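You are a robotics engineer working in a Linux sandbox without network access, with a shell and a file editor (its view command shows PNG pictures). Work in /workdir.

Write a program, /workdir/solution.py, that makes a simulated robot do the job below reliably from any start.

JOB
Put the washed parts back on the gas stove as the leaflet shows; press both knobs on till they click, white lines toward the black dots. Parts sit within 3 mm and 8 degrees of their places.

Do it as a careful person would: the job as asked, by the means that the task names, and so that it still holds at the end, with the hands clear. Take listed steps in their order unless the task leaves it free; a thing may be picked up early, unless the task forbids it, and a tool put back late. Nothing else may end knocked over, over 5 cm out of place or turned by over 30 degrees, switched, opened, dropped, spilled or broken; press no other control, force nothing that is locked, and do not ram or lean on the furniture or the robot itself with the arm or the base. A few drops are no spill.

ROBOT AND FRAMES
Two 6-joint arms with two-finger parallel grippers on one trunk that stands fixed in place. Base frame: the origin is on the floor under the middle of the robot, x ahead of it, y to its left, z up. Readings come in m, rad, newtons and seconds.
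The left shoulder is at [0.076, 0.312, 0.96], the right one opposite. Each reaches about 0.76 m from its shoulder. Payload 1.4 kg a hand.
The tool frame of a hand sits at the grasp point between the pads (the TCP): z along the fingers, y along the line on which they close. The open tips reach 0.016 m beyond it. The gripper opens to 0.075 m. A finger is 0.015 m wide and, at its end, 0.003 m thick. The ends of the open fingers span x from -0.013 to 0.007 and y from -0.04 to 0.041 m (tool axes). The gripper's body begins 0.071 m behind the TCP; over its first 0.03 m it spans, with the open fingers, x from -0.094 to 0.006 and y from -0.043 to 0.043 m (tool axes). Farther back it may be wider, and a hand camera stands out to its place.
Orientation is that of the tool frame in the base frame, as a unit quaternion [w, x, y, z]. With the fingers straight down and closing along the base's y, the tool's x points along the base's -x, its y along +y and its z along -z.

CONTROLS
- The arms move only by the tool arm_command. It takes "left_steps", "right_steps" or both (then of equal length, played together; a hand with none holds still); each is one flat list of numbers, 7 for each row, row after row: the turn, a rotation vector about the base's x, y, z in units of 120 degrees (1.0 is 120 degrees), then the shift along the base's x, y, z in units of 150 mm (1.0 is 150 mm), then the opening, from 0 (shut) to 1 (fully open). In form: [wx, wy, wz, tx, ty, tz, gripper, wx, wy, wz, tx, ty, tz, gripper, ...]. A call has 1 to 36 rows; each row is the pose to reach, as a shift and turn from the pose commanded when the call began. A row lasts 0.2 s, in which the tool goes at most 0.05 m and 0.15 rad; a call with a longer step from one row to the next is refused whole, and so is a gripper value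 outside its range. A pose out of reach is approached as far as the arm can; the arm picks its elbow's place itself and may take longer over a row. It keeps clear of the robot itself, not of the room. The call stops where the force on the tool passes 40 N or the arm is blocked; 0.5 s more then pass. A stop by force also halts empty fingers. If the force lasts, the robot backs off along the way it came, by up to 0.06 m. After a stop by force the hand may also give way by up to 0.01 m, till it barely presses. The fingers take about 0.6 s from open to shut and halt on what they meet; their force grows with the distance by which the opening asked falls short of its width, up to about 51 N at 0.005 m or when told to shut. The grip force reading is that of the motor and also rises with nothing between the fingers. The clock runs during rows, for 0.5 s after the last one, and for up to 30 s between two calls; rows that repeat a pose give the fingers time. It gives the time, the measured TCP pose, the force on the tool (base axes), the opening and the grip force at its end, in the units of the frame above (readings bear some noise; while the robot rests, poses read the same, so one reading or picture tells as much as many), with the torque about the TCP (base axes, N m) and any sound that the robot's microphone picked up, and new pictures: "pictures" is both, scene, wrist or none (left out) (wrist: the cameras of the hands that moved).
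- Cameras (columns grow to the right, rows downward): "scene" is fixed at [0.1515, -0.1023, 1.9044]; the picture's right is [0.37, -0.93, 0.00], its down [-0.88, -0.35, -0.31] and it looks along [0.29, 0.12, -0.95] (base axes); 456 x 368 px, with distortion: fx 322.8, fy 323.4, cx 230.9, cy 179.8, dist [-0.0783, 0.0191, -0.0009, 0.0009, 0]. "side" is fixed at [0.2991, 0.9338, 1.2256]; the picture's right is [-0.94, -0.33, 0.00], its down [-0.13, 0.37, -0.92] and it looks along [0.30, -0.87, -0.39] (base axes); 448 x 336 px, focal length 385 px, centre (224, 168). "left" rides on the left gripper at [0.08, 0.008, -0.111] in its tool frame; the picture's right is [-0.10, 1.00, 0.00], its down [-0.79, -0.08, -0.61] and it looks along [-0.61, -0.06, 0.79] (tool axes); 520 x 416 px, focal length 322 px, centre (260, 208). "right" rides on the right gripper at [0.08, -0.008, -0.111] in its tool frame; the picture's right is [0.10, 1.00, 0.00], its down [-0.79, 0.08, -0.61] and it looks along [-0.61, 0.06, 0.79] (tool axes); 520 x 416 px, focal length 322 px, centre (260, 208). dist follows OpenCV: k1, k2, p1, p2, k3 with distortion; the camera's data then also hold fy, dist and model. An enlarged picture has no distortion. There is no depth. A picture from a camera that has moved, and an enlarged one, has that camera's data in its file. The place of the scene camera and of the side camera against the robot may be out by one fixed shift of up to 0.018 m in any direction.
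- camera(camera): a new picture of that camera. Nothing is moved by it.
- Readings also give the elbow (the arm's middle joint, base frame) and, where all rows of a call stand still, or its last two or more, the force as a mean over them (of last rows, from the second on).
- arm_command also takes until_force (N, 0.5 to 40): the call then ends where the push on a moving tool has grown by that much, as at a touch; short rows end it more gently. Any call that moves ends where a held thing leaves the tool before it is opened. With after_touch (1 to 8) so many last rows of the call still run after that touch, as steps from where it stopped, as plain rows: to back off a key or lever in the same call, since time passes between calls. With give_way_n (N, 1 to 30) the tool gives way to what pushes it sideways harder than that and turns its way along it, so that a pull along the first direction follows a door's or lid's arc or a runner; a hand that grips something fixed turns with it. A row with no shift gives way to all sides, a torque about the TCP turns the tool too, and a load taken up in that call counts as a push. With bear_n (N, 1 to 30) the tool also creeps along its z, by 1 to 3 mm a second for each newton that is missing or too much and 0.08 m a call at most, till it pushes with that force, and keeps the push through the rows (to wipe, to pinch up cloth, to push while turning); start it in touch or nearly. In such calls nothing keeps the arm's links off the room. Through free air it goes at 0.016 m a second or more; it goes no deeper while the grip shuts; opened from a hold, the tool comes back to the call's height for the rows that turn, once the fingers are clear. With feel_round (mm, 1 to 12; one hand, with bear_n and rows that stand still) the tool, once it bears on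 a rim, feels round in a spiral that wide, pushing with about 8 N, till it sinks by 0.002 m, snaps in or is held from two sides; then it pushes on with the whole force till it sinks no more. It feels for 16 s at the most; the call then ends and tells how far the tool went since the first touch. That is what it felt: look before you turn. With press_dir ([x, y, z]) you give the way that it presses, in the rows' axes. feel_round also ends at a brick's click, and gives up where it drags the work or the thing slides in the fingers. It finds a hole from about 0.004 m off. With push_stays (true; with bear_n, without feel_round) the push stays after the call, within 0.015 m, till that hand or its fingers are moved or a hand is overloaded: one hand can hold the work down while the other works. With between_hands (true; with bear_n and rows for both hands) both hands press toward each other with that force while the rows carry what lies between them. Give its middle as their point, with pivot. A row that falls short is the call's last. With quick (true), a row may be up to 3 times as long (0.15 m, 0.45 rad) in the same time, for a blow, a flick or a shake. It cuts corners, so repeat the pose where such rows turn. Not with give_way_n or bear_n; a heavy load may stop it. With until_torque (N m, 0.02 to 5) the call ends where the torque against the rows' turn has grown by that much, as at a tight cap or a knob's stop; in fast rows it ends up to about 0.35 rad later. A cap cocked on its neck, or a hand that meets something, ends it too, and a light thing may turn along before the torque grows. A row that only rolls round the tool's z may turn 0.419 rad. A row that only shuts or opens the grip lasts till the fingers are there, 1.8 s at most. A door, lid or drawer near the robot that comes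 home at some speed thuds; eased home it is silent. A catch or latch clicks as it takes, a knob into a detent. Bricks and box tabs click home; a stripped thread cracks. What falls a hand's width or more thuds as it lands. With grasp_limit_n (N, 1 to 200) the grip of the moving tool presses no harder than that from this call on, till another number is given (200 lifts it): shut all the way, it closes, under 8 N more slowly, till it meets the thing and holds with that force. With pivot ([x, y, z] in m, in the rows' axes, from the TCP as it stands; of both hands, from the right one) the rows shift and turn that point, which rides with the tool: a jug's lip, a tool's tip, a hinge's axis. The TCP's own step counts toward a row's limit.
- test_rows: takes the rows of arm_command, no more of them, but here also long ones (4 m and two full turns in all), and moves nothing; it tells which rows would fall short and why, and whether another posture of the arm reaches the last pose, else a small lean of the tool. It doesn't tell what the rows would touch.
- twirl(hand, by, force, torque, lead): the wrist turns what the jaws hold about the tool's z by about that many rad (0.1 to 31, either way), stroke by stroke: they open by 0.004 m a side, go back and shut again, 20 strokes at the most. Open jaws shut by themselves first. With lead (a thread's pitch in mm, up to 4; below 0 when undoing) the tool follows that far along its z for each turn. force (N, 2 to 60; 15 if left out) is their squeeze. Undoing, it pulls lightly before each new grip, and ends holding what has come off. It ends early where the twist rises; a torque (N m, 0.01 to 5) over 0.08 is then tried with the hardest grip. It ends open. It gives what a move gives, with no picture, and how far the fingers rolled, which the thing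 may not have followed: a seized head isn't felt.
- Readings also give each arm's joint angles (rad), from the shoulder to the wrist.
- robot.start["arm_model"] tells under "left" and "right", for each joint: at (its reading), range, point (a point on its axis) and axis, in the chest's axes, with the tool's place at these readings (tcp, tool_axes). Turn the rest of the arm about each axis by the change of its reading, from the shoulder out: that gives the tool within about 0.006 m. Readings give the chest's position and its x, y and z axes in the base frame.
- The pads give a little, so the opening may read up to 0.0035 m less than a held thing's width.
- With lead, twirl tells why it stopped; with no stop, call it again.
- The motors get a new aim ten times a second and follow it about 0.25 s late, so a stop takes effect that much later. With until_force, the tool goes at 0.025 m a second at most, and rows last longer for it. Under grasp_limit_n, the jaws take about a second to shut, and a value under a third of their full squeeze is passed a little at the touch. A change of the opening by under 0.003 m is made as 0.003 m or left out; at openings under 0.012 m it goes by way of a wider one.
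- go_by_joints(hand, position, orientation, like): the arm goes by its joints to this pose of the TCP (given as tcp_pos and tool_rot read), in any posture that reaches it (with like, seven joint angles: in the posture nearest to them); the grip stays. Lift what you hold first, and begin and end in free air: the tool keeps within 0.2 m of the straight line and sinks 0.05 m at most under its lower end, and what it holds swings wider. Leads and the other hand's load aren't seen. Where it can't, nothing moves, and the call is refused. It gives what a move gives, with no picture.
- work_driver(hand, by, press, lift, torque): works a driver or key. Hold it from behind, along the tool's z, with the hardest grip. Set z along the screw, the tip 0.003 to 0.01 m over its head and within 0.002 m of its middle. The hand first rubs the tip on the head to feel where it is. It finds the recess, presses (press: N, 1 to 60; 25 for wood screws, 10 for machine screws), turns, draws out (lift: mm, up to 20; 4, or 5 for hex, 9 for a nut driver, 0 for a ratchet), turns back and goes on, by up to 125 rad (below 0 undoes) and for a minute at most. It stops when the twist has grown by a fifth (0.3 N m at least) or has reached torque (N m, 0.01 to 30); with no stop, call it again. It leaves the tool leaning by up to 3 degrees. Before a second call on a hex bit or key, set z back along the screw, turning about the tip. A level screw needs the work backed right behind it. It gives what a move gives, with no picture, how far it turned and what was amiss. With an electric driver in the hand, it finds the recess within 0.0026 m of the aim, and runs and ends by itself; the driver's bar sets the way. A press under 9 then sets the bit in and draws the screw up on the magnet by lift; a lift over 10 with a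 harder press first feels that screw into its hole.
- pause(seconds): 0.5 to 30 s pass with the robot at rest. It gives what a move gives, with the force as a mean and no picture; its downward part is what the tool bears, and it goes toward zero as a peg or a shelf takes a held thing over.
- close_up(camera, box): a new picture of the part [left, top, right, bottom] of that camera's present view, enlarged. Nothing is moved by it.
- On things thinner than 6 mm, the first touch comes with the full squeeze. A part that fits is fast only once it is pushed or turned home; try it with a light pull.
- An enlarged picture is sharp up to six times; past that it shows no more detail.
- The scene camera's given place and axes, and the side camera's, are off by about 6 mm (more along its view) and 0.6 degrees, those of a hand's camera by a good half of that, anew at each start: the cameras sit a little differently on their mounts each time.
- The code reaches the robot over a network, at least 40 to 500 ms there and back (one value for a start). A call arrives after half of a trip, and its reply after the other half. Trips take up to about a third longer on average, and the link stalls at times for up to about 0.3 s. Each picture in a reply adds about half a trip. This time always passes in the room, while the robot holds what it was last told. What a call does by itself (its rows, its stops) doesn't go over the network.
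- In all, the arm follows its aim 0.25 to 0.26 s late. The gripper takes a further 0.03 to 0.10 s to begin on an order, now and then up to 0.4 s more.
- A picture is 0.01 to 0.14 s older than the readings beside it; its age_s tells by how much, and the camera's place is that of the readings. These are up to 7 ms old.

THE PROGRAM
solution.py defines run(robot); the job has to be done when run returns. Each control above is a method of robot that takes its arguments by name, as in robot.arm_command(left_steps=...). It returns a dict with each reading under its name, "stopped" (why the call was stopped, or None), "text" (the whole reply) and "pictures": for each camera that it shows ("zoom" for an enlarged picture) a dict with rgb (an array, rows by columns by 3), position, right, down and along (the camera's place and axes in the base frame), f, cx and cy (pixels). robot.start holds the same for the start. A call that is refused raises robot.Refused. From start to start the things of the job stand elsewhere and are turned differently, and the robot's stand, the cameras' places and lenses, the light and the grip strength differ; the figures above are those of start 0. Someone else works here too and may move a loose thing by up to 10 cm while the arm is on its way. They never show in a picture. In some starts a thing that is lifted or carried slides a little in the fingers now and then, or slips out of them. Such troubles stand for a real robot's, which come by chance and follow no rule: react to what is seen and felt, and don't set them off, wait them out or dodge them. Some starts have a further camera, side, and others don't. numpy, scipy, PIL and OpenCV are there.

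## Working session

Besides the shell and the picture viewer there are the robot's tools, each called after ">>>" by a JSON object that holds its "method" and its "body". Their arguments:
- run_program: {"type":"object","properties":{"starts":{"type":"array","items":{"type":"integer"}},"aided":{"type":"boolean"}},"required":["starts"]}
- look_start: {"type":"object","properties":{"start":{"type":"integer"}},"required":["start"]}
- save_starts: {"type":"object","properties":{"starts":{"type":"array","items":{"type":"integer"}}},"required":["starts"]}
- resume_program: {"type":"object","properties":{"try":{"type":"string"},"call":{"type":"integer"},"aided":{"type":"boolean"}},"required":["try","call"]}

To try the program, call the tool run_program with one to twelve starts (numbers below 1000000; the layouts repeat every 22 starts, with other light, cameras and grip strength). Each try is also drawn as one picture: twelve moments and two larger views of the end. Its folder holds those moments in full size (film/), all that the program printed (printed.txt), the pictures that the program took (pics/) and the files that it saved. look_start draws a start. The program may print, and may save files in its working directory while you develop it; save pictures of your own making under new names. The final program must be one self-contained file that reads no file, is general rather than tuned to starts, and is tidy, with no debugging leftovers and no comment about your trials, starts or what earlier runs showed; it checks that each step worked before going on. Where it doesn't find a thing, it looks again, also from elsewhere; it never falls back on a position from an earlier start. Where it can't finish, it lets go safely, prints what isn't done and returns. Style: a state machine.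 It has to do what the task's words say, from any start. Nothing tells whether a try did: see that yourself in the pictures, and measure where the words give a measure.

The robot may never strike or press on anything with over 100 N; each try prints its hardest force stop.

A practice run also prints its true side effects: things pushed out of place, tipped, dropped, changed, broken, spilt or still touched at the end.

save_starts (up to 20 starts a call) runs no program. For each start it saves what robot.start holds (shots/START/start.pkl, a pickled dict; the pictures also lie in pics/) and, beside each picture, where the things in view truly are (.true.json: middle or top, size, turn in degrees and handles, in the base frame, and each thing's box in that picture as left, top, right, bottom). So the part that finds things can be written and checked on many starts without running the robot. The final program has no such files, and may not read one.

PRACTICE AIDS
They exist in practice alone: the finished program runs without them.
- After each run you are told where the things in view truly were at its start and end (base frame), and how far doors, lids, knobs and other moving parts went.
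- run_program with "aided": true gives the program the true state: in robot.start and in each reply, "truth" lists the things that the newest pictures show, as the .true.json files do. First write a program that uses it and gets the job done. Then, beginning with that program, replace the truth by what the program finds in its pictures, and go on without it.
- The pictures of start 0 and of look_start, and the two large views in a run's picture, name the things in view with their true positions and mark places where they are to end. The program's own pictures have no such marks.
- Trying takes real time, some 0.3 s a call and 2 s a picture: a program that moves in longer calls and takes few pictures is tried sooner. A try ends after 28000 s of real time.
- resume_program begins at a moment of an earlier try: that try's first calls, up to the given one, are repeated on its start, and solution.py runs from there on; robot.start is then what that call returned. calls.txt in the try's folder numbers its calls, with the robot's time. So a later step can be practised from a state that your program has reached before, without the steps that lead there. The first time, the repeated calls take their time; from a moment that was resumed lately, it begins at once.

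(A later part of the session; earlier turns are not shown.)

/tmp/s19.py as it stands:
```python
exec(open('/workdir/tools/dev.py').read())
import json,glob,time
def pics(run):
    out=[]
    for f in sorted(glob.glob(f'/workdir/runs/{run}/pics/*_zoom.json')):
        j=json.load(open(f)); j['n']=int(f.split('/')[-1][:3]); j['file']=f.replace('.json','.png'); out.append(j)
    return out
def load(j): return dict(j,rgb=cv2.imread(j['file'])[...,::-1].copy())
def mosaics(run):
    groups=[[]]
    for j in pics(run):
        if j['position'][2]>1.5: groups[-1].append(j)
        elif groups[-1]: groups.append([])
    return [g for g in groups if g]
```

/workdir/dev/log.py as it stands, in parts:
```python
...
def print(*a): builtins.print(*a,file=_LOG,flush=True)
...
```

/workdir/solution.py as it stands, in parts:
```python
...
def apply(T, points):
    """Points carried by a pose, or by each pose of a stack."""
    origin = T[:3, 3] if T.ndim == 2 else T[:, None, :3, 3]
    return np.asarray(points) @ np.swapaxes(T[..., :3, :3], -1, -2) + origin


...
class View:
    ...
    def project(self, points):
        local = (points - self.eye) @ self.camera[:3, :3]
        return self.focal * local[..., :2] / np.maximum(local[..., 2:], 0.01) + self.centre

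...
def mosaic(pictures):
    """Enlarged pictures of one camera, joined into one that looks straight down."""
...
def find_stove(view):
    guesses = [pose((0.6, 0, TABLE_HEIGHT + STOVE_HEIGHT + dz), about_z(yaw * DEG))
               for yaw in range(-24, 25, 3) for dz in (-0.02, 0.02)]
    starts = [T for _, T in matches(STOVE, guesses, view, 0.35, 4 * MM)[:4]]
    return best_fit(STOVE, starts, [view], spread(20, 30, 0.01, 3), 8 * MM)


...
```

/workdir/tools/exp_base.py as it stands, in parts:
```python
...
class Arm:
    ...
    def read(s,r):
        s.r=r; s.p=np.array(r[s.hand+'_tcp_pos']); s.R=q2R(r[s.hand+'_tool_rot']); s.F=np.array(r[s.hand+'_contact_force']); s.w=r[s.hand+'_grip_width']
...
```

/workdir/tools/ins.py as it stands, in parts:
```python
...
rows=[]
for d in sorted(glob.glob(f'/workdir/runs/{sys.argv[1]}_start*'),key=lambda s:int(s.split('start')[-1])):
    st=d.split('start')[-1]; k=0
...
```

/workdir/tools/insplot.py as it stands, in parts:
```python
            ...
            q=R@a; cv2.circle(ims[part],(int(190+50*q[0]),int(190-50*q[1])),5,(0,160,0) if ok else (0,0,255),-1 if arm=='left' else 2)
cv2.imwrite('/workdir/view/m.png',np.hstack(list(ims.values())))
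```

>>> {"method": "run_program", "body": {"starts": [74,75,76,77,78,79,80,81,82,83,84,93]}}

```text
start 74: the program ran to its end; ended at 812 s after 502 calls; force stops 0; side effects: none; picture: runs/030_start74/film.png
truly, at the start (base frame, m): large burner body middle [0.547, 0.417, 0.759], turned -74.0 degrees; large burner crown middle [0.436, -0.347, 0.76], turned 106.0 degrees; large burner cap middle [0.463, 0.299, 0.759], turned 98.0 degrees; pan support middle [0.714, 0.309, 0.775], turned 20.0 degrees; small burner body middle [0.552, -0.338, 0.771], turned 0.0 degrees; small burner crown middle [0.38, 0.305, 0.748], turned -83.0 degrees; small burner cap middle [0.438, -0.485, 0.759], turned -45.0 degrees; pan support middle [0.748, -0.427, 0.775], turned -21.0 degrees; gas knob middle [0.532, 0.285, 0.764], turned 167.0 degrees; gas knob middle [0.535, -0.516, 0.752], turned -89.0 degrees; stove parts board middle [0.58, -0.385, 0.75], turned -90.0 degrees; burner parts board middle [0.568, 0.28, 0.75], turned -94.0 degrees
truly, at the end (base frame, m): large burner body middle [0.613, 0.042, 0.808], turned -91.0 degrees; large burner crown middle [0.622, 0.041, 0.827], turned -165.0 degrees; large burner cap middle [0.622, 0.041, 0.836], turned 43.0 degrees; pan support middle [0.622, 0.043, 0.832], turned 0.0 degrees; small burner body middle [0.613, -0.141, 0.808], turned -90.0 degrees; small burner crown middle [0.621, -0.141, 0.827], turned -158.0 degrees; small burner cap middle [0.622, -0.141, 0.836], turned -84.0 degrees; pan support middle [0.622, -0.142, 0.832], turned 0.0 degrees; gas knob middle [0.499, 0.042, 0.824], turned -90.0 degrees; gas knob middle [0.499, -0.142, 0.824], turned -89.0 degrees
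Trouble with the right arm: stopped in row 4 (right hand): the held thing left the tool; the commanded pose is now the measured one
Trouble with the right arm: stopped in row 5 (right hand): the held thing left the tool; the commanded pose is now the measured one

start 75: the program ran to its end; ended at 806 s after 531 calls; force stops 0; side effects: none; picture: runs/030_start75/film.png
truly, at the start (base frame, m): large burner body middle [0.592, 0.362, 0.759], turned 5.0 degrees; large burner crown middle [0.529, -0.592, 0.748], turned 13.0 degrees; large burner cap middle [0.458, 0.175, 0.759], turned -82.0 degrees; pan support middle [0.687, 0.22, 0.775], turned 178.0 degrees; small burner body middle [0.552, -0.388, 0.771], turned 0.0 degrees; small burner crown middle [0.418, 0.34, 0.755], turned 17.0 degrees; small burner cap middle [0.424, -0.526, 0.759], turned -146.0 degrees; pan support middle [0.735, -0.482, 0.775], turned 140.0 degrees; gas knob middle [0.538, 0.183, 0.764], turned 132.0 degrees; gas knob middle [0.44, -0.414, 0.764], turned 133.0 degrees; stove parts board middle [0.58, -0.435, 0.75], turned -90.0 degrees; burner parts board middle [0.565, 0.24, 0.75], turned -82.0 degrees
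truly, at the end (base frame, m): large burner body middle [0.613, -0.009, 0.808], turned -90.0 degrees; large burner crown middle [0.621, -0.008, 0.827], turned 46.0 degrees; large burner cap middle [0.622, -0.007, 0.836], turned -108.0 degrees; pan support middle [0.62, -0.007, 0.832], turned -180.0 degrees; small burner body middle [0.613, -0.192, 0.808], turned -90.0 degrees; small burner crown middle [0.622, -0.192, 0.827], turned -50.0 degrees; small burner cap middle [0.621, -0.192, 0.836], turned -175.0 degrees; pan support middle [0.622, -0.191, 0.832], turned -180.0 degrees; gas knob middle [0.499, -0.008, 0.824], turned -91.0 degrees; gas knob middle [0.499, -0.192, 0.824], turned -91.0 degrees

start 76: the program ran to its end; ended at 827 s after 479 calls; force stops 0; side effects: none; picture: runs/030_start76/film.png
truly, at the start (base frame, m): large burner body middle [0.552, 0.282, 0.771], turned 0.0 degrees; large burner crown middle [0.43, -0.381, 0.76], turned 179.0 degrees; large burner cap middle [0.46, 0.214, 0.759], turned 123.0 degrees; pan support middle [0.74, 0.249, 0.775], turned 152.0 degrees; small burner body middle [0.552, -0.388, 0.771], turned 0.0 degrees; small burner crown middle [0.404, 0.103, 0.748], turned 93.0 degrees; small burner cap middle [0.634, -0.35, 0.759], turned 4.0 degrees; pan support middle [0.675, -0.51, 0.775], turned -88.0 degrees; gas knob middle [0.54, 0.173, 0.764], turned -20.0 degrees; gas knob middle [0.424, -0.551, 0.759], turned -50.0 degrees; stove parts board middle [0.58, -0.435, 0.75], turned -90.0 degrees
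truly, at the end (base frame, m): large burner body middle [0.613, -0.008, 0.808], turned -91.0 degrees; large burner crown middle [0.622, -0.008, 0.827], turned 169.0 degrees; large burner cap middle [0.622, -0.007, 0.836], turned 100.0 degrees; pan support middle [0.622, -0.008, 0.832], turned 180.0 degrees; small burner body middle [0.613, -0.192, 0.808], turned -89.0 degrees; small burner crown middle [0.621, -0.192, 0.827], turned 81.0 degrees; small burner cap middle [0.622, -0.192, 0.836], turned 13.0 degrees; pan support middle [0.622, -0.192, 0.832], turned -90.0 degrees; gas knob middle [0.499, -0.008, 0.824], turned -91.0 degrees; gas knob middle [0.499, -0.192, 0.824], turned -90.0 degrees
Trouble with the right arm: stopped in row 5 (right hand): the held thing left the tool; the commanded pose is now the measured one

start 77: the program ran to its end; ended at 764 s after 468 calls; force stops 0; side effects: none; picture: runs/030_start77/film.png
truly, at the start (base frame, m): large burner body middle [0.495, 0.39, 0.759], turned -141.0 degrees; large burner crown middle [0.593, -0.58, 0.748], turned 140.0 degrees; large burner cap middle [0.464, 0.191, 0.759], turned -90.0 degrees; pan support middle [0.726, 0.305, 0.775], turned 146.0 degrees; small burner body middle [0.552, -0.389, 0.771], turned 0.0 degrees; small burner crown middle [0.427, 0.268, 0.76], turned 155.0 degrees; small burner cap middle [0.404, -0.454, 0.753], turned -4.0 degrees; pan support middle [0.663, -0.435, 0.781], turned -90.0 degrees; gas knob middle [0.539, 0.179, 0.764], turned -20.0 degrees; gas knob middle [0.42, -0.211, 0.752], turned 106.0 degrees; stove parts board middle [0.58, -0.435, 0.75], turned -90.0 degrees
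truly, at the end (base frame, m): large burner body middle [0.612, -0.008, 0.808], turned -90.0 degrees; large burner crown middle [0.62, -0.007, 0.827], turned -144.0 degrees; large burner cap middle [0.62, -0.008, 0.836], turned -60.0 degrees; pan support middle [0.621, -0.008, 0.832], turned 180.0 degrees; small burner body middle [0.613, -0.192, 0.808], turned -90.0 degrees; small burner crown middle [0.622, -0.191, 0.827], turned 141.0 degrees; small burner cap middle [0.623, -0.191, 0.836], turned 107.0 degrees; pan support middle [0.622, -0.192, 0.832], turned -90.0 degrees; gas knob middle [0.499, -0.008, 0.824], turned -90.0 degrees; gas knob middle [0.499, -0.192, 0.824], turned -91.0 degrees
Trouble with the left arm: stopped in row 3 (left hand): the held thing left the tool; the commanded pose is now the measured one

start 78: the program ran to its end; ended at 794 s after 522 calls; force stops 0; side effects: none; picture: runs/030_start78/film.png
truly, at the start (base frame, m): large burner body middle [0.458, 0.373, 0.76], turned -88.0 degrees; large burner crown middle [0.401, -0.161, 0.748], turned 52.0 degrees; large burner cap middle [0.462, 0.19, 0.759], turned -92.0 degrees; pan support middle [0.624, 0.316, 0.776], turned 7.0 degrees; small burner body middle [0.552, -0.388, 0.771], turned 0.0 degrees; small burner crown middle [0.419, 0.032, 0.748], turned -3.0 degrees; small burner cap middle [0.45, -0.554, 0.752], turned 172.0 degrees; pan support middle [0.703, -0.501, 0.775], turned -179.0 degrees; gas knob middle [0.536, 0.175, 0.764], turned -22.0 degrees; gas knob middle [0.415, -0.306, 0.752], turned -71.0 degrees; gas stove middle [0.6, -0.1, 0.784], turned -90.0 degrees; burner parts board middle [0.578, 0.235, 0.75], turned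 -92.0 degrees
truly, at the end (base frame, m): large burner body middle [0.612, -0.008, 0.808], turned -91.0 degrees; large burner crown middle [0.62, -0.009, 0.827], turned 106.0 degrees; large burner cap middle [0.619, -0.009, 0.836], turned -122.0 degrees; pan support middle [0.621, -0.008, 0.832], turned 0.0 degrees; small burner body middle [0.612, -0.192, 0.808], turned -90.0 degrees; small burner crown middle [0.62, -0.192, 0.827], turned 21.0 degrees; small burner cap middle [0.619, -0.192, 0.836], turned -97.0 degrees; pan support middle [0.622, -0.192, 0.832], turned -180.0 degrees; gas knob middle [0.499, -0.008, 0.824], turned -89.0 degrees; gas knob middle [0.499, -0.192, 0.824], turned -90.0 degrees

start 79: the program ran to its end; ended at 797 s after 510 calls; force stops 0; side effects: none; picture: runs/030_start79/film.png
truly, at the start (base frame, m): large burner body middle [0.554, 0.456, 0.759], turned 110.0 degrees; large burner crown middle [0.4, -0.179, 0.748], turned 149.0 degrees; large burner cap middle [0.461, 0.278, 0.759], turned -91.0 degrees; pan support middle [0.722, 0.35, 0.775], turned -41.0 degrees; small burner body middle [0.562, -0.326, 0.771], turned 4.0 degrees; small burner crown middle [0.435, 0.439, 0.757], turned -116.0 degrees; small burner cap middle [0.49, -0.486, 0.747], turned -11.0 degrees; pan support middle [0.745, -0.38, 0.775], turned -41.0 degrees; gas knob middle [0.532, 0.291, 0.764], turned -56.0 degrees; gas knob middle [0.483, -0.406, 0.764], turned 15.0 degrees; stove parts board middle [0.58, -0.335, 0.75], turned -90.0 degrees; burner parts board middle [0.577, 0.325, 0.75], turned -91.0 degrees
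truly, at the end (base frame, m): large burner body middle [0.612, 0.092, 0.808], turned -89.0 degrees; large burner crown middle [0.62, 0.092, 0.827], turned -163.0 degrees; large burner cap middle [0.621, 0.092, 0.836], turned 176.0 degrees; pan support middle [0.621, 0.093, 0.832], turned 0.0 degrees; small burner body middle [0.613, -0.092, 0.808], turned -90.0 degrees; small burner crown middle [0.622, -0.092, 0.827], turned -179.0 degrees; small burner cap middle [0.622, -0.092, 0.836], turned -27.0 degrees; pan support middle [0.622, -0.091, 0.832], turned 0.0 degrees; gas knob middle [0.499, 0.092, 0.824], turned -90.0 degrees; gas knob middle [0.499, -0.092, 0.824], turned -90.0 degrees

start 80: the program ran to its end; ended at 1034 s after 564 calls; force stops 0; side effects: none; picture: runs/030_start80/film.png
truly, at the start (base frame, m): large burner body middle [0.432, 0.433, 0.76], turned 148.0 degrees; large burner crown middle [0.559, -0.471, 0.76], turned 91.0 degrees; large burner cap middle [0.465, 0.235, 0.759], turned -90.0 degrees; pan support middle [0.663, 0.285, 0.781], turned -90.0 degrees; small burner body middle [0.552, -0.339, 0.771], turned 0.0 degrees; small burner crown middle [0.601, 0.426, 0.748], turned 66.0 degrees; small burner cap middle [0.402, -0.448, 0.75], turned -125.0 degrees; pan support middle [0.747, -0.429, 0.775], turned -22.0 degrees; gas knob middle [0.553, 0.255, 0.764], turned 22.0 degrees; gas knob middle [0.453, -0.524, 0.752], turned 78.0 degrees; stove parts board middle [0.58, -0.385, 0.75], turned -90.0 degrees; burner parts board middle [0.58, 0.285, 0.75], turned -90.0 degrees
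truly, at the end (base frame, m): large burner body middle [0.612, 0.041, 0.808], turned -89.0 degrees; large burner crown middle [0.621, 0.041, 0.827], turned 163.0 degrees; large burner cap middle [0.622, 0.041, 0.836], turned -154.0 degrees; pan support middle [0.622, 0.042, 0.832], turned -90.0 degrees; small burner body middle [0.613, -0.141, 0.808], turned -90.0 degrees; small burner crown middle [0.622, -0.141, 0.827], turned -72.0 degrees; small burner cap middle [0.622, -0.141, 0.836], turned 35.0 degrees; pan support middle [0.621, -0.143, 0.832], turned 0.0 degrees; gas knob middle [0.499, 0.042, 0.824], turned -89.0 degrees; gas knob middle [0.499, -0.142, 0.824], turned -90.0 degrees

start 81: the program ran to its end; ended at 947 s after 558 calls; force stops 0; side effects: none; picture: runs/030_start81/film.png
truly, at the start (base frame, m): large burner body middle [0.554, 0.372, 0.759], turned -167.0 degrees; large burner crown middle [0.409, -0.298, 0.748], turned 177.0 degrees; large burner cap middle [0.516, 0.151, 0.759], turned 130.0 degrees; pan support middle [0.726, 0.284, 0.775], turned 43.0 degrees; small burner body middle [0.552, -0.388, 0.771], turned 0.0 degrees; small burner crown middle [0.432, 0.35, 0.754], turned -102.0 degrees; small burner cap middle [0.507, -0.499, 0.759], turned 158.0 degrees; pan support middle [0.699, -0.532, 0.775], turned 129.0 degrees; gas knob middle [0.532, 0.238, 0.764], turned 90.0 degrees; gas knob middle [0.398, -0.494, 0.758], turned 36.0 degrees; stove parts board middle [0.58, -0.435, 0.75], turned -90.0 degrees; burner parts board middle [0.577, 0.233, 0.75], turned -88.0 degrees
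truly, at the end (base frame, m): large burner body middle [0.612, -0.008, 0.808], turned -89.0 degrees; large burner crown middle [0.62, -0.007, 0.827], turned 136.0 degrees; large burner cap middle [0.62, -0.007, 0.836], turned 125.0 degrees; pan support middle [0.622, -0.008, 0.832], turned 0.0 degrees; small burner body middle [0.612, -0.192, 0.808], turned -90.0 degrees; small burner crown middle [0.619, -0.192, 0.827], turned -153.0 degrees; small burner cap middle [0.62, -0.192, 0.836], turned -93.0 degrees; pan support middle [0.621, -0.192, 0.832], turned -180.0 degrees; gas knob middle [0.499, -0.008, 0.824], turned -89.0 degrees; gas knob middle [0.499, -0.192, 0.824], turned -90.0 degrees

start 82: the program ran to its end; ended at 774 s after 469 calls; force stops 0; side effects: none; picture: runs/030_start82/film.png
truly, at the start (base frame, m): large burner body middle [0.551, 0.34, 0.771], turned 2.0 degrees; large burner crown middle [0.48, -0.3, 0.76], turned 177.0 degrees; large burner cap middle [0.468, 0.241, 0.759], turned -88.0 degrees; pan support middle [0.718, 0.371, 0.775], turned 147.0 degrees; small burner body middle [0.552, -0.339, 0.771], turned 0.0 degrees; small burner crown middle [0.418, 0.106, 0.748], turned -14.0 degrees; small burner cap middle [0.399, -0.116, 0.747], turned -72.0 degrees; pan support middle [0.711, -0.412, 0.775], turned -170.0 degrees; gas knob middle [0.541, 0.257, 0.764], turned -141.0 degrees; gas knob middle [0.447, -0.382, 0.764], turned 40.0 degrees; stove parts board middle [0.58, -0.385, 0.75], turned -90.0 degrees
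truly, at the end (base frame, m): large burner body middle [0.612, 0.042, 0.808], turned -89.0 degrees; large burner crown middle [0.62, 0.043, 0.827], turned 166.0 degrees; large burner cap middle [0.619, 0.043, 0.836], turned -145.0 degrees; pan support middle [0.621, 0.042, 0.832], turned 180.0 degrees; small burner body middle [0.612, -0.142, 0.808], turned -90.0 degrees; small burner crown middle [0.621, -0.142, 0.827], turned -30.0 degrees; small burner cap middle [0.622, -0.142, 0.836], turned -20.0 degrees; pan support middle [0.622, -0.142, 0.832], turned 180.0 degrees; gas knob middle [0.499, 0.042, 0.824], turned -90.0 degrees; gas knob middle [0.499, -0.142, 0.824], turned -90.0 degrees

start 83: the program ran to its end; ended at 860 s after 496 calls; force stops 0; side effects: none; picture: runs/030_start83/film.png
truly, at the start (base frame, m): large burner body middle [0.532, 0.425, 0.759], turned 100.0 degrees; large burner crown middle [0.405, -0.367, 0.757], turned 176.0 degrees; large burner cap middle [0.464, 0.237, 0.759], turned -86.0 degrees; pan support middle [0.658, 0.3, 0.781], turned -86.0 degrees; small burner body middle [0.552, -0.338, 0.771], turned 0.0 degrees; small burner crown middle [0.415, 0.105, 0.748], turned -73.0 degrees; small burner cap middle [0.416, -0.211, 0.747], turned 77.0 degrees; pan support middle [0.7, -0.424, 0.775], turned -163.0 degrees; gas knob middle [0.54, 0.23, 0.764], turned -16.0 degrees; gas knob middle [0.473, -0.436, 0.764], turned 37.0 degrees; stove parts board middle [0.58, -0.385, 0.75], turned -90.0 degrees
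truly, at the end (base frame, m): large burner body middle [0.612, 0.042, 0.808], turned -90.0 degrees; large burner crown middle [0.62, 0.042, 0.827], turned -66.0 degrees; large burner cap middle [0.621, 0.042, 0.836], turned -141.0 degrees; pan support middle [0.621, 0.042, 0.832], turned -91.0 degrees; small burner body middle [0.612, -0.142, 0.808], turned -91.0 degrees; small burner crown middle [0.62, -0.142, 0.827], turned -52.0 degrees; small burner cap middle [0.621, -0.142, 0.836], turned 121.0 degrees; pan support middle [0.622, -0.142, 0.832], turned 180.0 degrees; gas knob middle [0.499, 0.042, 0.824], turned -91.0 degrees; gas knob middle [0.499, -0.142, 0.824], turned -90.0 degrees

start 84: the program ran to its end; ended at 1022 s after 611 calls; force stops 0; side effects: none; picture: runs/030_start84/film.png
truly, at the start (base frame, m): large burner body middle [0.575, 0.407, 0.759], turned 167.0 degrees; large burner crown middle [0.465, -0.38, 0.76], turned -90.0 degrees; large burner cap middle [0.456, 0.194, 0.759], turned -166.0 degrees; pan support middle [0.725, 0.294, 0.775], turned -30.0 degrees; small burner body middle [0.552, -0.388, 0.771], turned 0.0 degrees; small burner crown middle [0.419, 0.083, 0.748], turned 4.0 degrees; small burner cap middle [0.461, -0.516, 0.759], turned 1.0 degrees; pan support middle [0.695, -0.471, 0.775], turned -117.0 degrees; gas knob middle [0.553, 0.251, 0.764], turned -17.0 degrees; gas knob middle [0.389, -0.415, 0.752], turned 36.0 degrees; gas stove middle [0.6, -0.1, 0.784], turned -90.0 degrees; burner parts board middle [0.574, 0.256, 0.75], turned -93.0 degrees
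truly, at the end (base frame, m): large burner body middle [0.612, -0.009, 0.808], turned -90.0 degrees; large burner crown middle [0.62, -0.009, 0.827], turned 0.0 degrees; large burner cap middle [0.619, -0.009, 0.836], turned 130.0 degrees; pan support middle [0.621, -0.008, 0.832], turned -1.0 degrees; small burner body middle [0.613, -0.191, 0.808], turned -90.0 degrees; small burner crown middle [0.622, -0.192, 0.827], turned 21.0 degrees; small burner cap middle [0.623, -0.192, 0.836], turned 80.0 degrees; pan support middle [0.622, -0.192, 0.832], turned -90.0 degrees; gas knob middle [0.499, -0.008, 0.824], turned -89.0 degrees; gas knob middle [0.499, -0.192, 0.824], turned -90.0 degrees
Trouble with the left arm: stopped in row 1 (left hand): the held thing left the tool; the commanded pose is now the measured one

start 93: the program ran to its end; ended at 910 s after 541 calls; force stops 0; side effects: none; picture: runs/030_start93/film.png
truly, at the start (base frame, m): large burner body middle [0.481, 0.254, 0.771], turned -60.0 degrees; large burner crown middle [0.399, -0.337, 0.756], turned 152.0 degrees; large burner cap middle [0.463, 0.153, 0.759], turned 83.0 degrees; pan support middle [0.71, 0.257, 0.775], turned -24.0 degrees; small burner body middle [0.544, -0.391, 0.771], turned -5.0 degrees; small burner crown middle [0.38, 0.273, 0.748], turned 34.0 degrees; small burner cap middle [0.397, -0.545, 0.75], turned 115.0 degrees; pan support middle [0.739, -0.471, 0.775], turned -176.0 degrees; gas knob middle [0.533, 0.167, 0.764], turned -17.0 degrees; gas knob middle [0.696, -0.334, 0.76], turned -7.0 degrees; burner parts board middle [0.57, 0.231, 0.75], turned -87.0 degrees; stove parts board middle [0.568, -0.439, 0.75],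 turned -95.0 degrees
truly, at the end (base frame, m): large burner body middle [0.612, -0.009, 0.808], turned -90.0 degrees; large burner crown middle [0.62, -0.008, 0.827], turned 120.0 degrees; large burner cap middle [0.619, -0.008, 0.836], turned 94.0 degrees; pan support middle [0.622, -0.008, 0.832], turned 0.0 degrees; small burner body middle [0.613, -0.192, 0.808], turned -90.0 degrees; small burner crown middle [0.622, -0.191, 0.827], turned -13.0 degrees; small burner cap middle [0.623, -0.191, 0.836], turned -120.0 degrees; pan support middle [0.622, -0.192, 0.832], turned -180.0 degrees; gas knob middle [0.499, -0.008, 0.824], turned -91.0 degrees; gas knob middle [0.499, -0.192, 0.824], turned -89.0 degrees
```

```bash
cd /workdir; rm -f view/m.png; cat > /tmp/s26.py <<'E'
exec(open('/tmp/s19.py').read())
import os
out=[]
for d in sorted(glob.glob(f'runs/{sys.argv[1]}_start*')):
    run=os.path.basename(d); G=mosaics(run); v=mosaic([load(j) for j in G[-1]]); st=find_stove(mosaic([load(j) for j in G[0]]))
    u,w=v.project(apply(st.pose,np.array([[-0.03,0,0.02]])))[0].astype(int)
    im=np.ascontiguousarray(np.clip(v.rgb[max(w-150,0):max(w-150,0)+300,u-210:u+210],0,255).astype(np.uint8)[...,::-1]); im=cv2.resize(im,(420,300))
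    cv2.putText(im,run,(4,16),0,0.55,(0,255,0),1); out.append(im); print(run,[g[0]['n'] for g in G])
cv2.imwrite('view/m.png',np.vstack([np.hstack(out[i:i+4]) for i in range(0,12,4)]))
E
python /tmp/s26.py 030
```

```text
030_start74 [6, 197, 391, 537]
030_start75 [6, 567]
030_start76 [6, 110, 511]
030_start77 [6, 246, 502]
030_start78 [6, 558]
030_start79 [6, 545]
030_start80 [6, 605]
030_start81 [6, 599]
030_start82 [6, 506]
030_start83 [6, 532]
030_start84 [6, 96, 247, 646]
030_start93 [6, 580]
```

View /workdir/view/m.png

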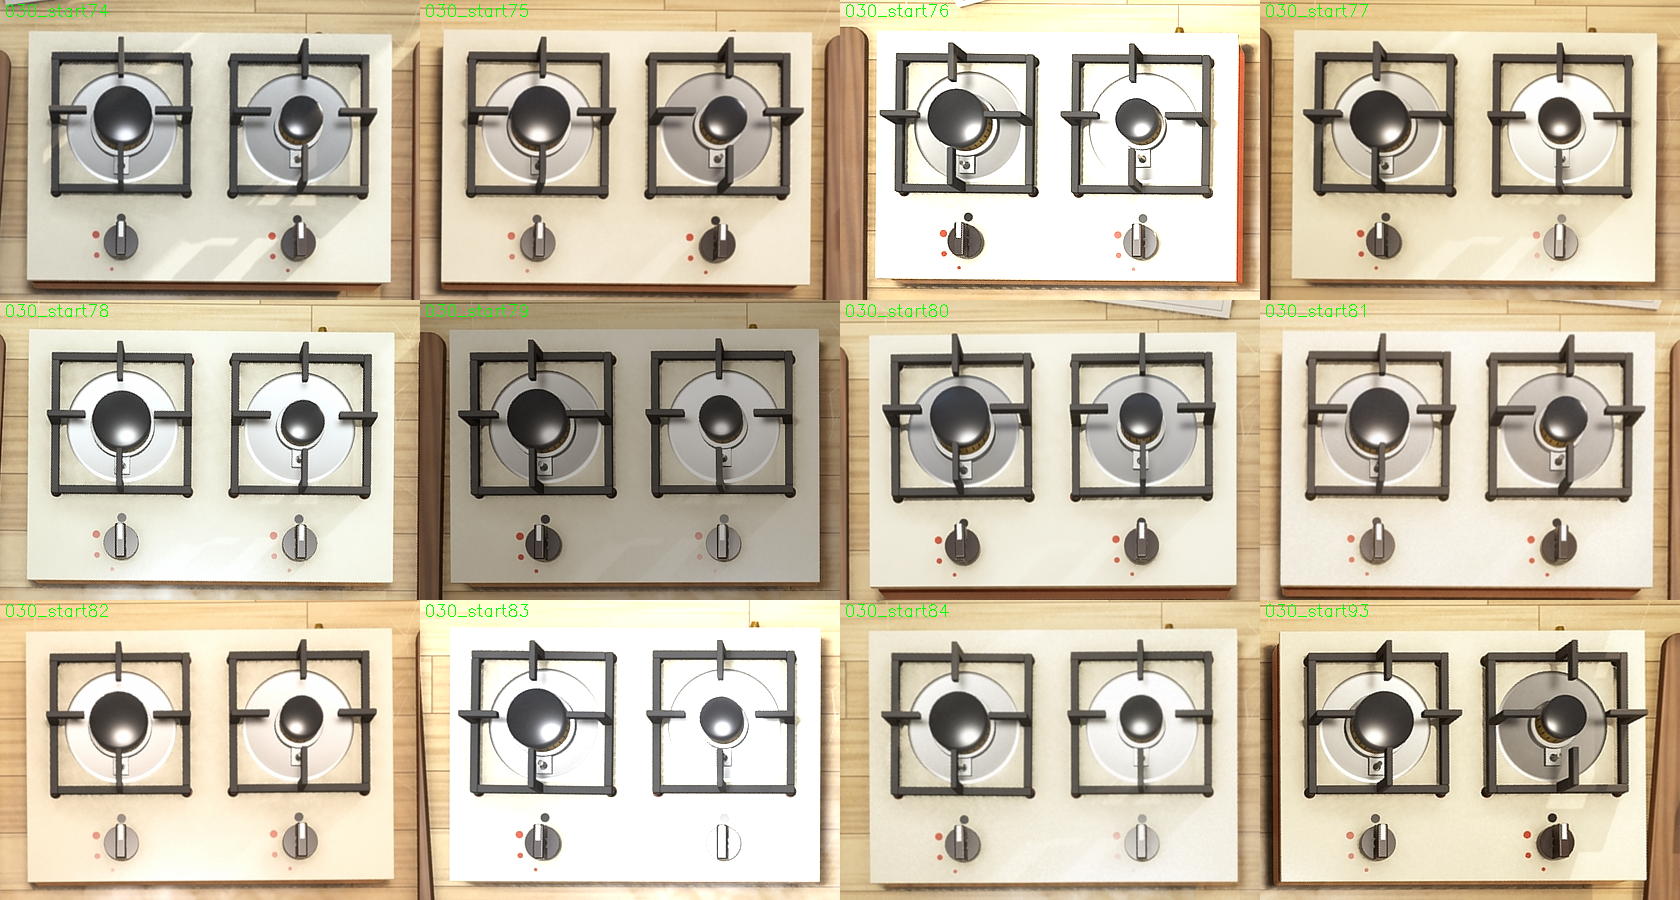

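>>> {"method": "run_program", "body": {"starts": [85,86,87,88,89,90,91,92,94,95,101,115]}}

```text
start 85: the program ran to its end; ended at 883 s after 584 calls; force stops 0; side effects: none; picture: runs/031_start85/film.png
truly, at the start (base frame, m): large burner body middle [0.46, 0.346, 0.759], turned -178.0 degrees; large burner crown middle [0.441, -0.624, 0.748], turned 81.0 degrees; large burner cap middle [0.465, 0.135, 0.759], turned -90.0 degrees; pan support middle [0.691, 0.148, 0.775], turned 0.0 degrees; small burner body middle [0.536, -0.509, 0.771], turned 4.0 degrees; small burner crown middle [0.574, 0.33, 0.748], turned -44.0 degrees; small burner cap middle [0.534, -0.637, 0.747], turned -99.0 degrees; pan support middle [0.682, -0.509, 0.781], turned -105.0 degrees; gas knob middle [0.54, 0.135, 0.764], turned 109.0 degrees; gas knob middle [0.428, -0.51, 0.764], turned 132.0 degrees; stove parts board middle [0.58, -0.485, 0.75], turned -90.0 degrees; burner parts board middle [0.58, 0.185, 0.75], turned -90.0 degrees
truly, at the end (base frame, m): large burner body middle [0.612, -0.059, 0.808], turned -90.0 degrees; large burner crown middle [0.62, -0.059, 0.827], turned -175.0 degrees; large burner cap middle [0.619, -0.059, 0.836], turned -94.0 degrees; pan support middle [0.622, -0.058, 0.832], turned 0.0 degrees; small burner body middle [0.612, -0.242, 0.808], turned -90.0 degrees; small burner crown middle [0.62, -0.242, 0.827], turned -38.0 degrees; small burner cap middle [0.62, -0.241, 0.836], turned -49.0 degrees; pan support middle [0.62, -0.242, 0.832], turned -90.0 degrees; gas knob middle [0.499, -0.058, 0.824], turned -91.0 degrees; gas knob middle [0.499, -0.242, 0.824], turned -90.0 degrees

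start 86: the program ran to its end; ended at 971 s after 675 calls; force stops 0; side effects: none; picture: runs/031_start86/film.png
truly, at the start (base frame, m): large burner body middle [0.552, 0.281, 0.771], turned 0.0 degrees; large burner crown middle [0.525, -0.491, 0.76], turned 169.0 degrees; large burner cap middle [0.455, 0.158, 0.759], turned -156.0 degrees; pan support middle [0.698, 0.259, 0.775], turned -70.0 degrees; small burner body middle [0.552, -0.388, 0.771], turned 0.0 degrees; small burner crown middle [0.419, 0.294, 0.76], turned -58.0 degrees; small burner cap middle [0.439, -0.469, 0.759], turned -122.0 degrees; pan support middle [0.693, -0.468, 0.775], turned -155.0 degrees; gas knob middle [0.54, 0.19, 0.764], turned -70.0 degrees; gas knob middle [0.508, -0.583, 0.752], turned -21.0 degrees; stove parts board middle [0.58, -0.435, 0.75], turned -90.0 degrees; burner parts board middle [0.58, 0.235, 0.75], turned -90.0 degrees
truly, at the end (base frame, m): large burner body middle [0.613, -0.008, 0.808], turned -90.0 degrees; large burner crown middle [0.621, -0.008, 0.827], turned -119.0 degrees; large burner cap middle [0.622, -0.008, 0.836], turned -156.0 degrees; pan support middle [0.622, -0.008, 0.832], turned -90.0 degrees; small burner body middle [0.612, -0.192, 0.808], turned -90.0 degrees; small burner crown middle [0.621, -0.192, 0.827], turned -25.0 degrees; small burner cap middle [0.621, -0.192, 0.836], turned -161.0 degrees; pan support middle [0.622, -0.192, 0.832], turned 180.0 degrees; gas knob middle [0.499, -0.008, 0.824], turned -89.0 degrees; gas knob middle [0.499, -0.192, 0.824], turned -90.0 degrees

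start 87: the program ran to its end; ended at 915 s after 506 calls; force stops 0; side effects: none; picture: runs/031_start87/film.png
truly, at the start (base frame, m): large burner body middle [0.425, 0.335, 0.759], turned -77.0 degrees; large burner crown middle [0.409, -0.437, 0.76], turned 133.0 degrees; large burner cap middle [0.476, 0.146, 0.759], turned -86.0 degrees; pan support middle [0.669, 0.21, 0.781], turned -86.0 degrees; small burner body middle [0.55, -0.504, 0.771], turned -120.0 degrees; small burner crown middle [0.629, 0.33, 0.754], turned -177.0 degrees; small burner cap middle [0.415, -0.345, 0.747], turned -6.0 degrees; pan support middle [0.701, -0.517, 0.775], turned 61.0 degrees; gas knob middle [0.563, 0.159, 0.764], turned -56.0 degrees; gas knob middle [0.468, -0.607, 0.752], turned 57.0 degrees; stove parts board middle [0.563, -0.483, 0.75], turned -94.0 degrees
truly, at the end (base frame, m): large burner body middle [0.613, -0.058, 0.808], turned -89.0 degrees; large burner crown middle [0.621, -0.058, 0.827], turned -146.0 degrees; large burner cap middle [0.621, -0.058, 0.836], turned -94.0 degrees; pan support middle [0.622, -0.058, 0.832], turned -90.0 degrees; small burner body middle [0.613, -0.242, 0.808], turned -91.0 degrees; small burner crown middle [0.622, -0.242, 0.827], turned 12.0 degrees; small burner cap middle [0.623, -0.242, 0.836], turned 28.0 degrees; pan support middle [0.622, -0.243, 0.832], turned 90.0 degrees; gas knob middle [0.499, -0.058, 0.824], turned -91.0 degrees; gas knob middle [0.499, -0.242, 0.824], turned -89.0 degrees

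start 88: the program ran to its end; ended at 751 s after 473 calls; force stops 0; side effects: none; picture: runs/031_start88/film.png
truly, at the start (base frame, m): large burner body middle [0.519, 0.428, 0.759], turned -44.0 degrees; large burner crown middle [0.43, -0.464, 0.76], turned 14.0 degrees; large burner cap middle [0.453, 0.25, 0.759], turned -91.0 degrees; pan support middle [0.727, 0.363, 0.775], turned 138.0 degrees; small burner body middle [0.552, -0.339, 0.771], turned 0.0 degrees; small burner crown middle [0.408, 0.148, 0.748], turned 69.0 degrees; small burner cap middle [0.543, -0.462, 0.759], turned -91.0 degrees; pan support middle [0.721, -0.421, 0.775], turned -72.0 degrees; gas knob middle [0.559, 0.298, 0.764], turned 149.0 degrees; gas knob middle [0.538, -0.529, 0.752], turned 161.0 degrees; stove parts board middle [0.58, -0.385, 0.75], turned -90.0 degrees; burner parts board middle [0.569, 0.298, 0.75], turned -91.0 degrees
truly, at the end (base frame, m): large burner body middle [0.613, 0.042, 0.808], turned -90.0 degrees; large burner crown middle [0.621, 0.042, 0.827], turned 5.0 degrees; large burner cap middle [0.621, 0.041, 0.836], turned -27.0 degrees; pan support middle [0.622, 0.041, 0.832], turned 90.0 degrees; small burner body middle [0.612, -0.142, 0.808], turned -90.0 degrees; small burner crown middle [0.621, -0.142, 0.827], turned 10.0 degrees; small burner cap middle [0.622, -0.142, 0.836], turned 10.0 degrees; pan support middle [0.622, -0.141, 0.832], turned -90.0 degrees; gas knob middle [0.499, 0.042, 0.824], turned -91.0 degrees; gas knob middle [0.499, -0.142, 0.824], turned -91.0 degrees
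truly, parts that move: brown carton front bottom flap turns from 90 (shut) to 0 (open) degrees: 0 at the start, 0 to 0 on the way, 0 at the end

start 89: the program ran to its end; ended at 839 s after 477 calls; force stops 0; side effects: none; picture: runs/031_start89/film.png
truly, at the start (base frame, m): large burner body middle [0.552, 0.381, 0.771], turned 0.0 degrees; large burner crown middle [0.432, -0.251, 0.76], turned -126.0 degrees; large burner cap middle [0.465, 0.285, 0.759], turned -90.0 degrees; pan support middle [0.695, 0.372, 0.775], turned 102.0 degrees; small burner body middle [0.548, -0.291, 0.771], turned 0.0 degrees; small burner crown middle [0.476, 0.481, 0.748], turned 140.0 degrees; small burner cap middle [0.448, -0.46, 0.749], turned -147.0 degrees; pan support middle [0.659, -0.338, 0.781], turned -90.0 degrees; gas knob middle [0.54, 0.273, 0.764], turned -20.0 degrees; gas knob middle [0.522, -0.452, 0.76], turned 165.0 degrees; burner parts board middle [0.58, 0.335, 0.75], turned -90.0 degrees; stove parts board middle [0.576, -0.337, 0.75], turned -90.0 degrees
truly, at the end (base frame, m): large burner body middle [0.613, 0.092, 0.808], turned -90.0 degrees; large burner crown middle [0.621, 0.092, 0.827], turned -114.0 degrees; large burner cap middle [0.622, 0.092, 0.836], turned -177.0 degrees; pan support middle [0.621, 0.092, 0.832], turned 90.0 degrees; small burner body middle [0.612, -0.091, 0.808], turned -91.0 degrees; small burner crown middle [0.621, -0.091, 0.827], turned 107.0 degrees; small burner cap middle [0.621, -0.091, 0.836], turned -39.0 degrees; pan support middle [0.622, -0.092, 0.832], turned -90.0 degrees; gas knob middle [0.499, 0.092, 0.824], turned -91.0 degrees; gas knob middle [0.499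, -0.092, 0.824], turned -91.0 degrees

start 90: the program ran to its end; ended at 834 s after 537 calls; force stops 0; side effects: none; picture: runs/031_start90/film.png
truly, at the start (base frame, m): large burner body middle [0.547, 0.239, 0.771], turned 0.0 degrees; large burner crown middle [0.4, -0.489, 0.756], turned -179.0 degrees; large burner cap middle [0.461, 0.143, 0.759], turned -90.0 degrees; pan support middle [0.715, 0.258, 0.775], turned -60.0 degrees; small burner body middle [0.552, -0.439, 0.771], turned 0.0 degrees; small burner crown middle [0.414, 0.296, 0.757], turned 30.0 degrees; small burner cap middle [0.407, -0.566, 0.755], turned -66.0 degrees; pan support middle [0.726, -0.513, 0.775], turned 119.0 degrees; gas knob middle [0.536, 0.131, 0.764], turned -20.0 degrees; gas knob middle [0.512, -0.601, 0.759], turned -20.0 degrees; stove parts board middle [0.58, -0.485, 0.75], turned -90.0 degrees; burner parts board middle [0.576, 0.193, 0.75], turned -90.0 degrees
truly, at the end (base frame, m): large burner body middle [0.612, -0.058, 0.808], turned -89.0 degrees; large burner crown middle [0.62, -0.058, 0.827], turned 165.0 degrees; large burner cap middle [0.621, -0.057, 0.836], turned -97.0 degrees; pan support middle [0.621, -0.058, 0.832], turned -90.0 degrees; small burner body middle [0.612, -0.242, 0.808], turned -90.0 degrees; small burner crown middle [0.621, -0.241, 0.827], turned -136.0 degrees; small burner cap middle [0.622, -0.241, 0.836], turned 82.0 degrees; pan support middle [0.621, -0.242, 0.832], turned 90.0 degrees; gas knob middle [0.499, -0.058, 0.824], turned -89.0 degrees; gas knob middle [0.499, -0.242, 0.824], turned -89.0 degrees
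truly, parts that move: brown carton back bottom flap turns from 90 (shut) to 0 (open) degrees: 0 at the start, 0 to 0 on the way, 0 at the end

start 91: the program ran to its end; ended at 749 s after 504 calls; force stops 0; side effects: none; picture: runs/031_start91/film.png
truly, at the start (base frame, m): large burner body middle [0.548, 0.284, 0.771], turned -1.0 degrees; large burner crown middle [0.429, -0.482, 0.76], turned -138.0 degrees; large burner cap middle [0.454, 0.159, 0.759], turned -90.0 degrees; pan support middle [0.701, 0.26, 0.775], turned 109.0 degrees; small burner body middle [0.552, -0.389, 0.771], turned 0.0 degrees; small burner crown middle [0.413, 0.305, 0.76], turned -19.0 degrees; small burner cap middle [0.419, -0.256, 0.747], turned 167.0 degrees; pan support middle [0.663, -0.435, 0.781], turned -90.0 degrees; gas knob middle [0.535, 0.176, 0.764], turned -21.0 degrees; gas knob middle [0.486, -0.356, 0.764], turned -123.0 degrees; stove parts board middle [0.58, -0.435, 0.75], turned -90.0 degrees
truly, at the end (base frame, m): large burner body middle [0.613, -0.009, 0.808], turned -90.0 degrees; large burner crown middle [0.622, -0.008, 0.827], turned -143.0 degrees; large burner cap middle [0.622, -0.008, 0.836], turned -84.0 degrees; pan support middle [0.622, -0.009, 0.832], turned 90.0 degrees; small burner body middle [0.612, -0.192, 0.808], turned -90.0 degrees; small burner crown middle [0.62, -0.192, 0.827], turned 25.0 degrees; small burner cap middle [0.621, -0.192, 0.836], turned -155.0 degrees; pan support middle [0.622, -0.192, 0.832], turned -90.0 degrees; gas knob middle [0.499, -0.008, 0.824], turned -91.0 degrees; gas knob middle [0.499, -0.192, 0.824], turned -89.0 degrees

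start 92: the program ran to its end; ended at 709 s after 481 calls; force stops 0; side effects: none; picture: runs/031_start92/film.png
truly, at the start (base frame, m): large burner body middle [0.52, 0.355, 0.759], turned -98.0 degrees; large burner crown middle [0.41, -0.326, 0.756], turned -93.0 degrees; large burner cap middle [0.458, 0.189, 0.759], turned 112.0 degrees; pan support middle [0.714, 0.266, 0.775], turned -46.0 degrees; small burner body middle [0.552, -0.388, 0.771], turned 0.0 degrees; small burner crown middle [0.415, 0.376, 0.748], turned 0.0 degrees; small burner cap middle [0.654, -0.357, 0.759], turned -141.0 degrees; pan support middle [0.675, -0.499, 0.775], turned -176.0 degrees; gas knob middle [0.534, 0.165, 0.764], turned -19.0 degrees; gas knob middle [0.443, -0.407, 0.764], turned 116.0 degrees; gas stove middle [0.6, -0.1, 0.784], turned -90.0 degrees
truly, at the end (base frame, m): large burner body middle [0.612, -0.009, 0.808], turned -90.0 degrees; large burner crown middle [0.621, -0.008, 0.827], turned -139.0 degrees; large burner cap middle [0.621, -0.007, 0.836], turned 96.0 degrees; pan support middle [0.621, -0.007, 0.832], turned 0.0 degrees; small burner body middle [0.613, -0.192, 0.808], turned -90.0 degrees; small burner crown middle [0.622, -0.192, 0.827], turned -165.0 degrees; small burner cap middle [0.623, -0.192, 0.836], turned -127.0 degrees; pan support middle [0.621, -0.192, 0.832], turned -180.0 degrees; gas knob middle [0.499, -0.008, 0.824], turned -91.0 degrees; gas knob middle [0.499, -0.192, 0.824], turned -90.0 degrees

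start 94: the program ran to its end; ended at 858 s after 551 calls; force stops 0; side effects: none; picture: runs/031_start94/film.png
truly, at the start (base frame, m): large burner body middle [0.568, 0.481, 0.759], turned 166.0 degrees; large burner crown middle [0.526, -0.417, 0.76], turned -109.0 degrees; large burner cap middle [0.465, 0.285, 0.759], turned -90.0 degrees; pan support middle [0.693, 0.314, 0.775], turned 175.0 degrees; small burner body middle [0.533, -0.287, 0.771], turned 0.0 degrees; small burner crown middle [0.444, 0.392, 0.76], turned -123.0 degrees; small burner cap middle [0.432, -0.353, 0.759], turned 143.0 degrees; pan support middle [0.704, -0.377, 0.775], turned 101.0 degrees; gas knob middle [0.54, 0.273, 0.764], turned -20.0 degrees; gas knob middle [0.426, -0.455, 0.758], turned -171.0 degrees; burner parts board middle [0.58, 0.335, 0.75], turned -90.0 degrees; stove parts board middle [0.561, -0.333, 0.75], turned -90.0 degrees; gas stove middle [0.6, 0.0, 0.784], turned -90.0 degrees
truly, at the end (base frame, m): large burner body middle [0.612, 0.092, 0.808], turned -89.0 degrees; large burner crown middle [0.621, 0.092, 0.827], turned -29.0 degrees; large burner cap middle [0.621, 0.092, 0.836], turned -53.0 degrees; pan support middle [0.622, 0.092, 0.832], turned -180.0 degrees; small burner body middle [0.613, -0.092, 0.808], turned -90.0 degrees; small burner crown middle [0.622, -0.091, 0.827], turned 110.0 degrees; small burner cap middle [0.622, -0.091, 0.836], turned -122.0 degrees; pan support middle [0.622, -0.091, 0.832], turned 90.0 degrees; gas knob middle [0.499, 0.092, 0.824], turned -90.0 degrees; gas knob middle [0.499, -0.092, 0.824], turned -89.0 degrees

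start 95: the program ran to its end; ended at 1233 s after 600 calls; force stops 0; side effects: none; picture: runs/031_start95/film.png
truly, at the start (base frame, m): large burner body middle [0.516, 0.391, 0.771], turned 174.0 degrees; large burner crown middle [0.402, -0.307, 0.756], turned -129.0 degrees; large burner cap middle [0.451, 0.277, 0.759], turned -141.0 degrees; pan support middle [0.733, 0.332, 0.775], turned -84.0 degrees; small burner body middle [0.552, -0.338, 0.771], turned 0.0 degrees; small burner crown middle [0.412, 0.384, 0.756], turned -45.0 degrees; small burner cap middle [0.402, -0.194, 0.747], turned -3.0 degrees; pan support middle [0.704, -0.461, 0.775], turned 73.0 degrees; gas knob middle [0.539, 0.256, 0.764], turned 124.0 degrees; gas knob middle [0.496, -0.531, 0.752], turned -33.0 degrees; gas stove middle [0.6, -0.05, 0.784], turned -90.0 degrees; stove parts board middle [0.58, -0.385, 0.75], turned -90.0 degrees
truly, at the end (base frame, m): large burner body middle [0.612, 0.042, 0.808], turned -90.0 degrees; large burner crown middle [0.621, 0.041, 0.827], turned -168.0 degrees; large burner cap middle [0.621, 0.041, 0.836], turned -113.0 degrees; pan support middle [0.622, 0.042, 0.832], turned -90.0 degrees; small burner body middle [0.612, -0.142, 0.808], turned -91.0 degrees; small burner crown middle [0.62, -0.142, 0.827], turned -101.0 degrees; small burner cap middle [0.62, -0.142, 0.836], turned 29.0 degrees; pan support middle [0.622, -0.142, 0.832], turned 90.0 degrees; gas knob middle [0.499, 0.042, 0.824], turned -91.0 degrees; gas knob middle [0.499, -0.142, 0.824], turned -89.0 degrees
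Trouble with the left arm: stopped in row 21 (left hand): the held thing left the tool; the commanded pose is now the measured one
Trouble with the left arm: stopped in row 3 (left hand): the held thing left the tool; the commanded pose is now the measured one

start 101: the program ran to its end; ended at 873 s after 585 calls; force stops 0; side effects: none; picture: runs/031_start101/film.png
truly, at the start (base frame, m): large burner body middle [0.554, 0.456, 0.759], turned 110.0 degrees; large burner crown middle [0.4, -0.179, 0.748], turned 149.0 degrees; large burner cap middle [0.461, 0.278, 0.759], turned -91.0 degrees; pan support middle [0.722, 0.35, 0.775], turned -41.0 degrees; small burner body middle [0.562, -0.326, 0.771], turned 4.0 degrees; small burner crown middle [0.435, 0.439, 0.757], turned -116.0 degrees; small burner cap middle [0.49, -0.486, 0.747], turned -11.0 degrees; pan support middle [0.745, -0.38, 0.775], turned -41.0 degrees; gas knob middle [0.532, 0.291, 0.764], turned -56.0 degrees; gas knob middle [0.483, -0.406, 0.764], turned 15.0 degrees; gas stove middle [0.6, 0.0, 0.784], turned -90.0 degrees; stove parts board middle [0.58, -0.335, 0.75], turned -90.0 degrees
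truly, at the end (base frame, m): large burner body middle [0.612, 0.092, 0.808], turned -89.0 degrees; large burner crown middle [0.62, 0.092, 0.827], turned 154.0 degrees; large burner cap middle [0.62, 0.092, 0.836], turned -165.0 degrees; pan support middle [0.622, 0.092, 0.832], turned 0.0 degrees; small burner body middle [0.613, -0.091, 0.808], turned -90.0 degrees; small burner crown middle [0.622, -0.092, 0.827], turned -174.0 degrees; small burner cap middle [0.622, -0.092, 0.836], turned -36.0 degrees; pan support middle [0.622, -0.092, 0.832], turned 0.0 degrees; gas knob middle [0.499, 0.092, 0.824], turned -91.0 degrees; gas knob middle [0.499, -0.092, 0.824], turned -90.0 degrees
truly, parts that move: brown carton back bottom flap turns from 90 (shut) to 0 (open) degrees: 0 at the start, 0 to 0 on the way, 0 at the end; brown carton left bottom flap turns from 90 (shut) to 0 (open) degrees: 0 at the start, 0 to 0 on the way, 0 at the end; brown carton front bottom flap turns from 90 (shut) to 0 (open) degrees: 0 at the start, 0 to 0 on the way, 0 at the end

start 115: the program ran to its end; ended at 1468 s after 684 calls; force stops 0; side effects: none; picture: runs/031_start115/film.png
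truly, at the start (base frame, m): large burner body middle [0.481, 0.254, 0.771], turned -60.0 degrees; large burner crown middle [0.399, -0.337, 0.756], turned 152.0 degrees; large burner cap middle [0.463, 0.153, 0.759], turned 83.0 degrees; pan support middle [0.71, 0.257, 0.775], turned -24.0 degrees; small burner body middle [0.544, -0.391, 0.771], turned -5.0 degrees; small burner crown middle [0.38, 0.273, 0.748], turned 34.0 degrees; small burner cap middle [0.397, -0.545, 0.75], turned 115.0 degrees; pan support middle [0.739, -0.471, 0.775], turned -176.0 degrees; gas knob middle [0.533, 0.167, 0.764], turned -17.0 degrees; gas knob middle [0.696, -0.334, 0.76], turned -7.0 degrees; stove parts board middle [0.568, -0.439, 0.75], turned -95.0 degrees; burner parts board middle [0.57, 0.231, 0.75], turned -87.0 degrees
truly, at the end (base frame, m): large burner body middle [0.613, -0.008, 0.808], turned -90.0 degrees; large burner crown middle [0.621, -0.008, 0.827], turned 45.0 degrees; large burner cap middle [0.622, -0.007, 0.836], turned 95.0 degrees; pan support middle [0.622, -0.008, 0.832], turned 0.0 degrees; small burner body middle [0.612, -0.191, 0.808], turned -90.0 degrees; small burner crown middle [0.62, -0.192, 0.827], turned -21.0 degrees; small burner cap middle [0.62, -0.192, 0.836], turned -116.0 degrees; pan support middle [0.622, -0.192, 0.832], turned 180.0 degrees; gas knob middle [0.499, -0.008, 0.824], turned -90.0 degrees; gas knob middle [0.769, -0.322, 0.752], turned -66.0 degrees
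Not done: the gas knob of the right burner is not in its place.
```

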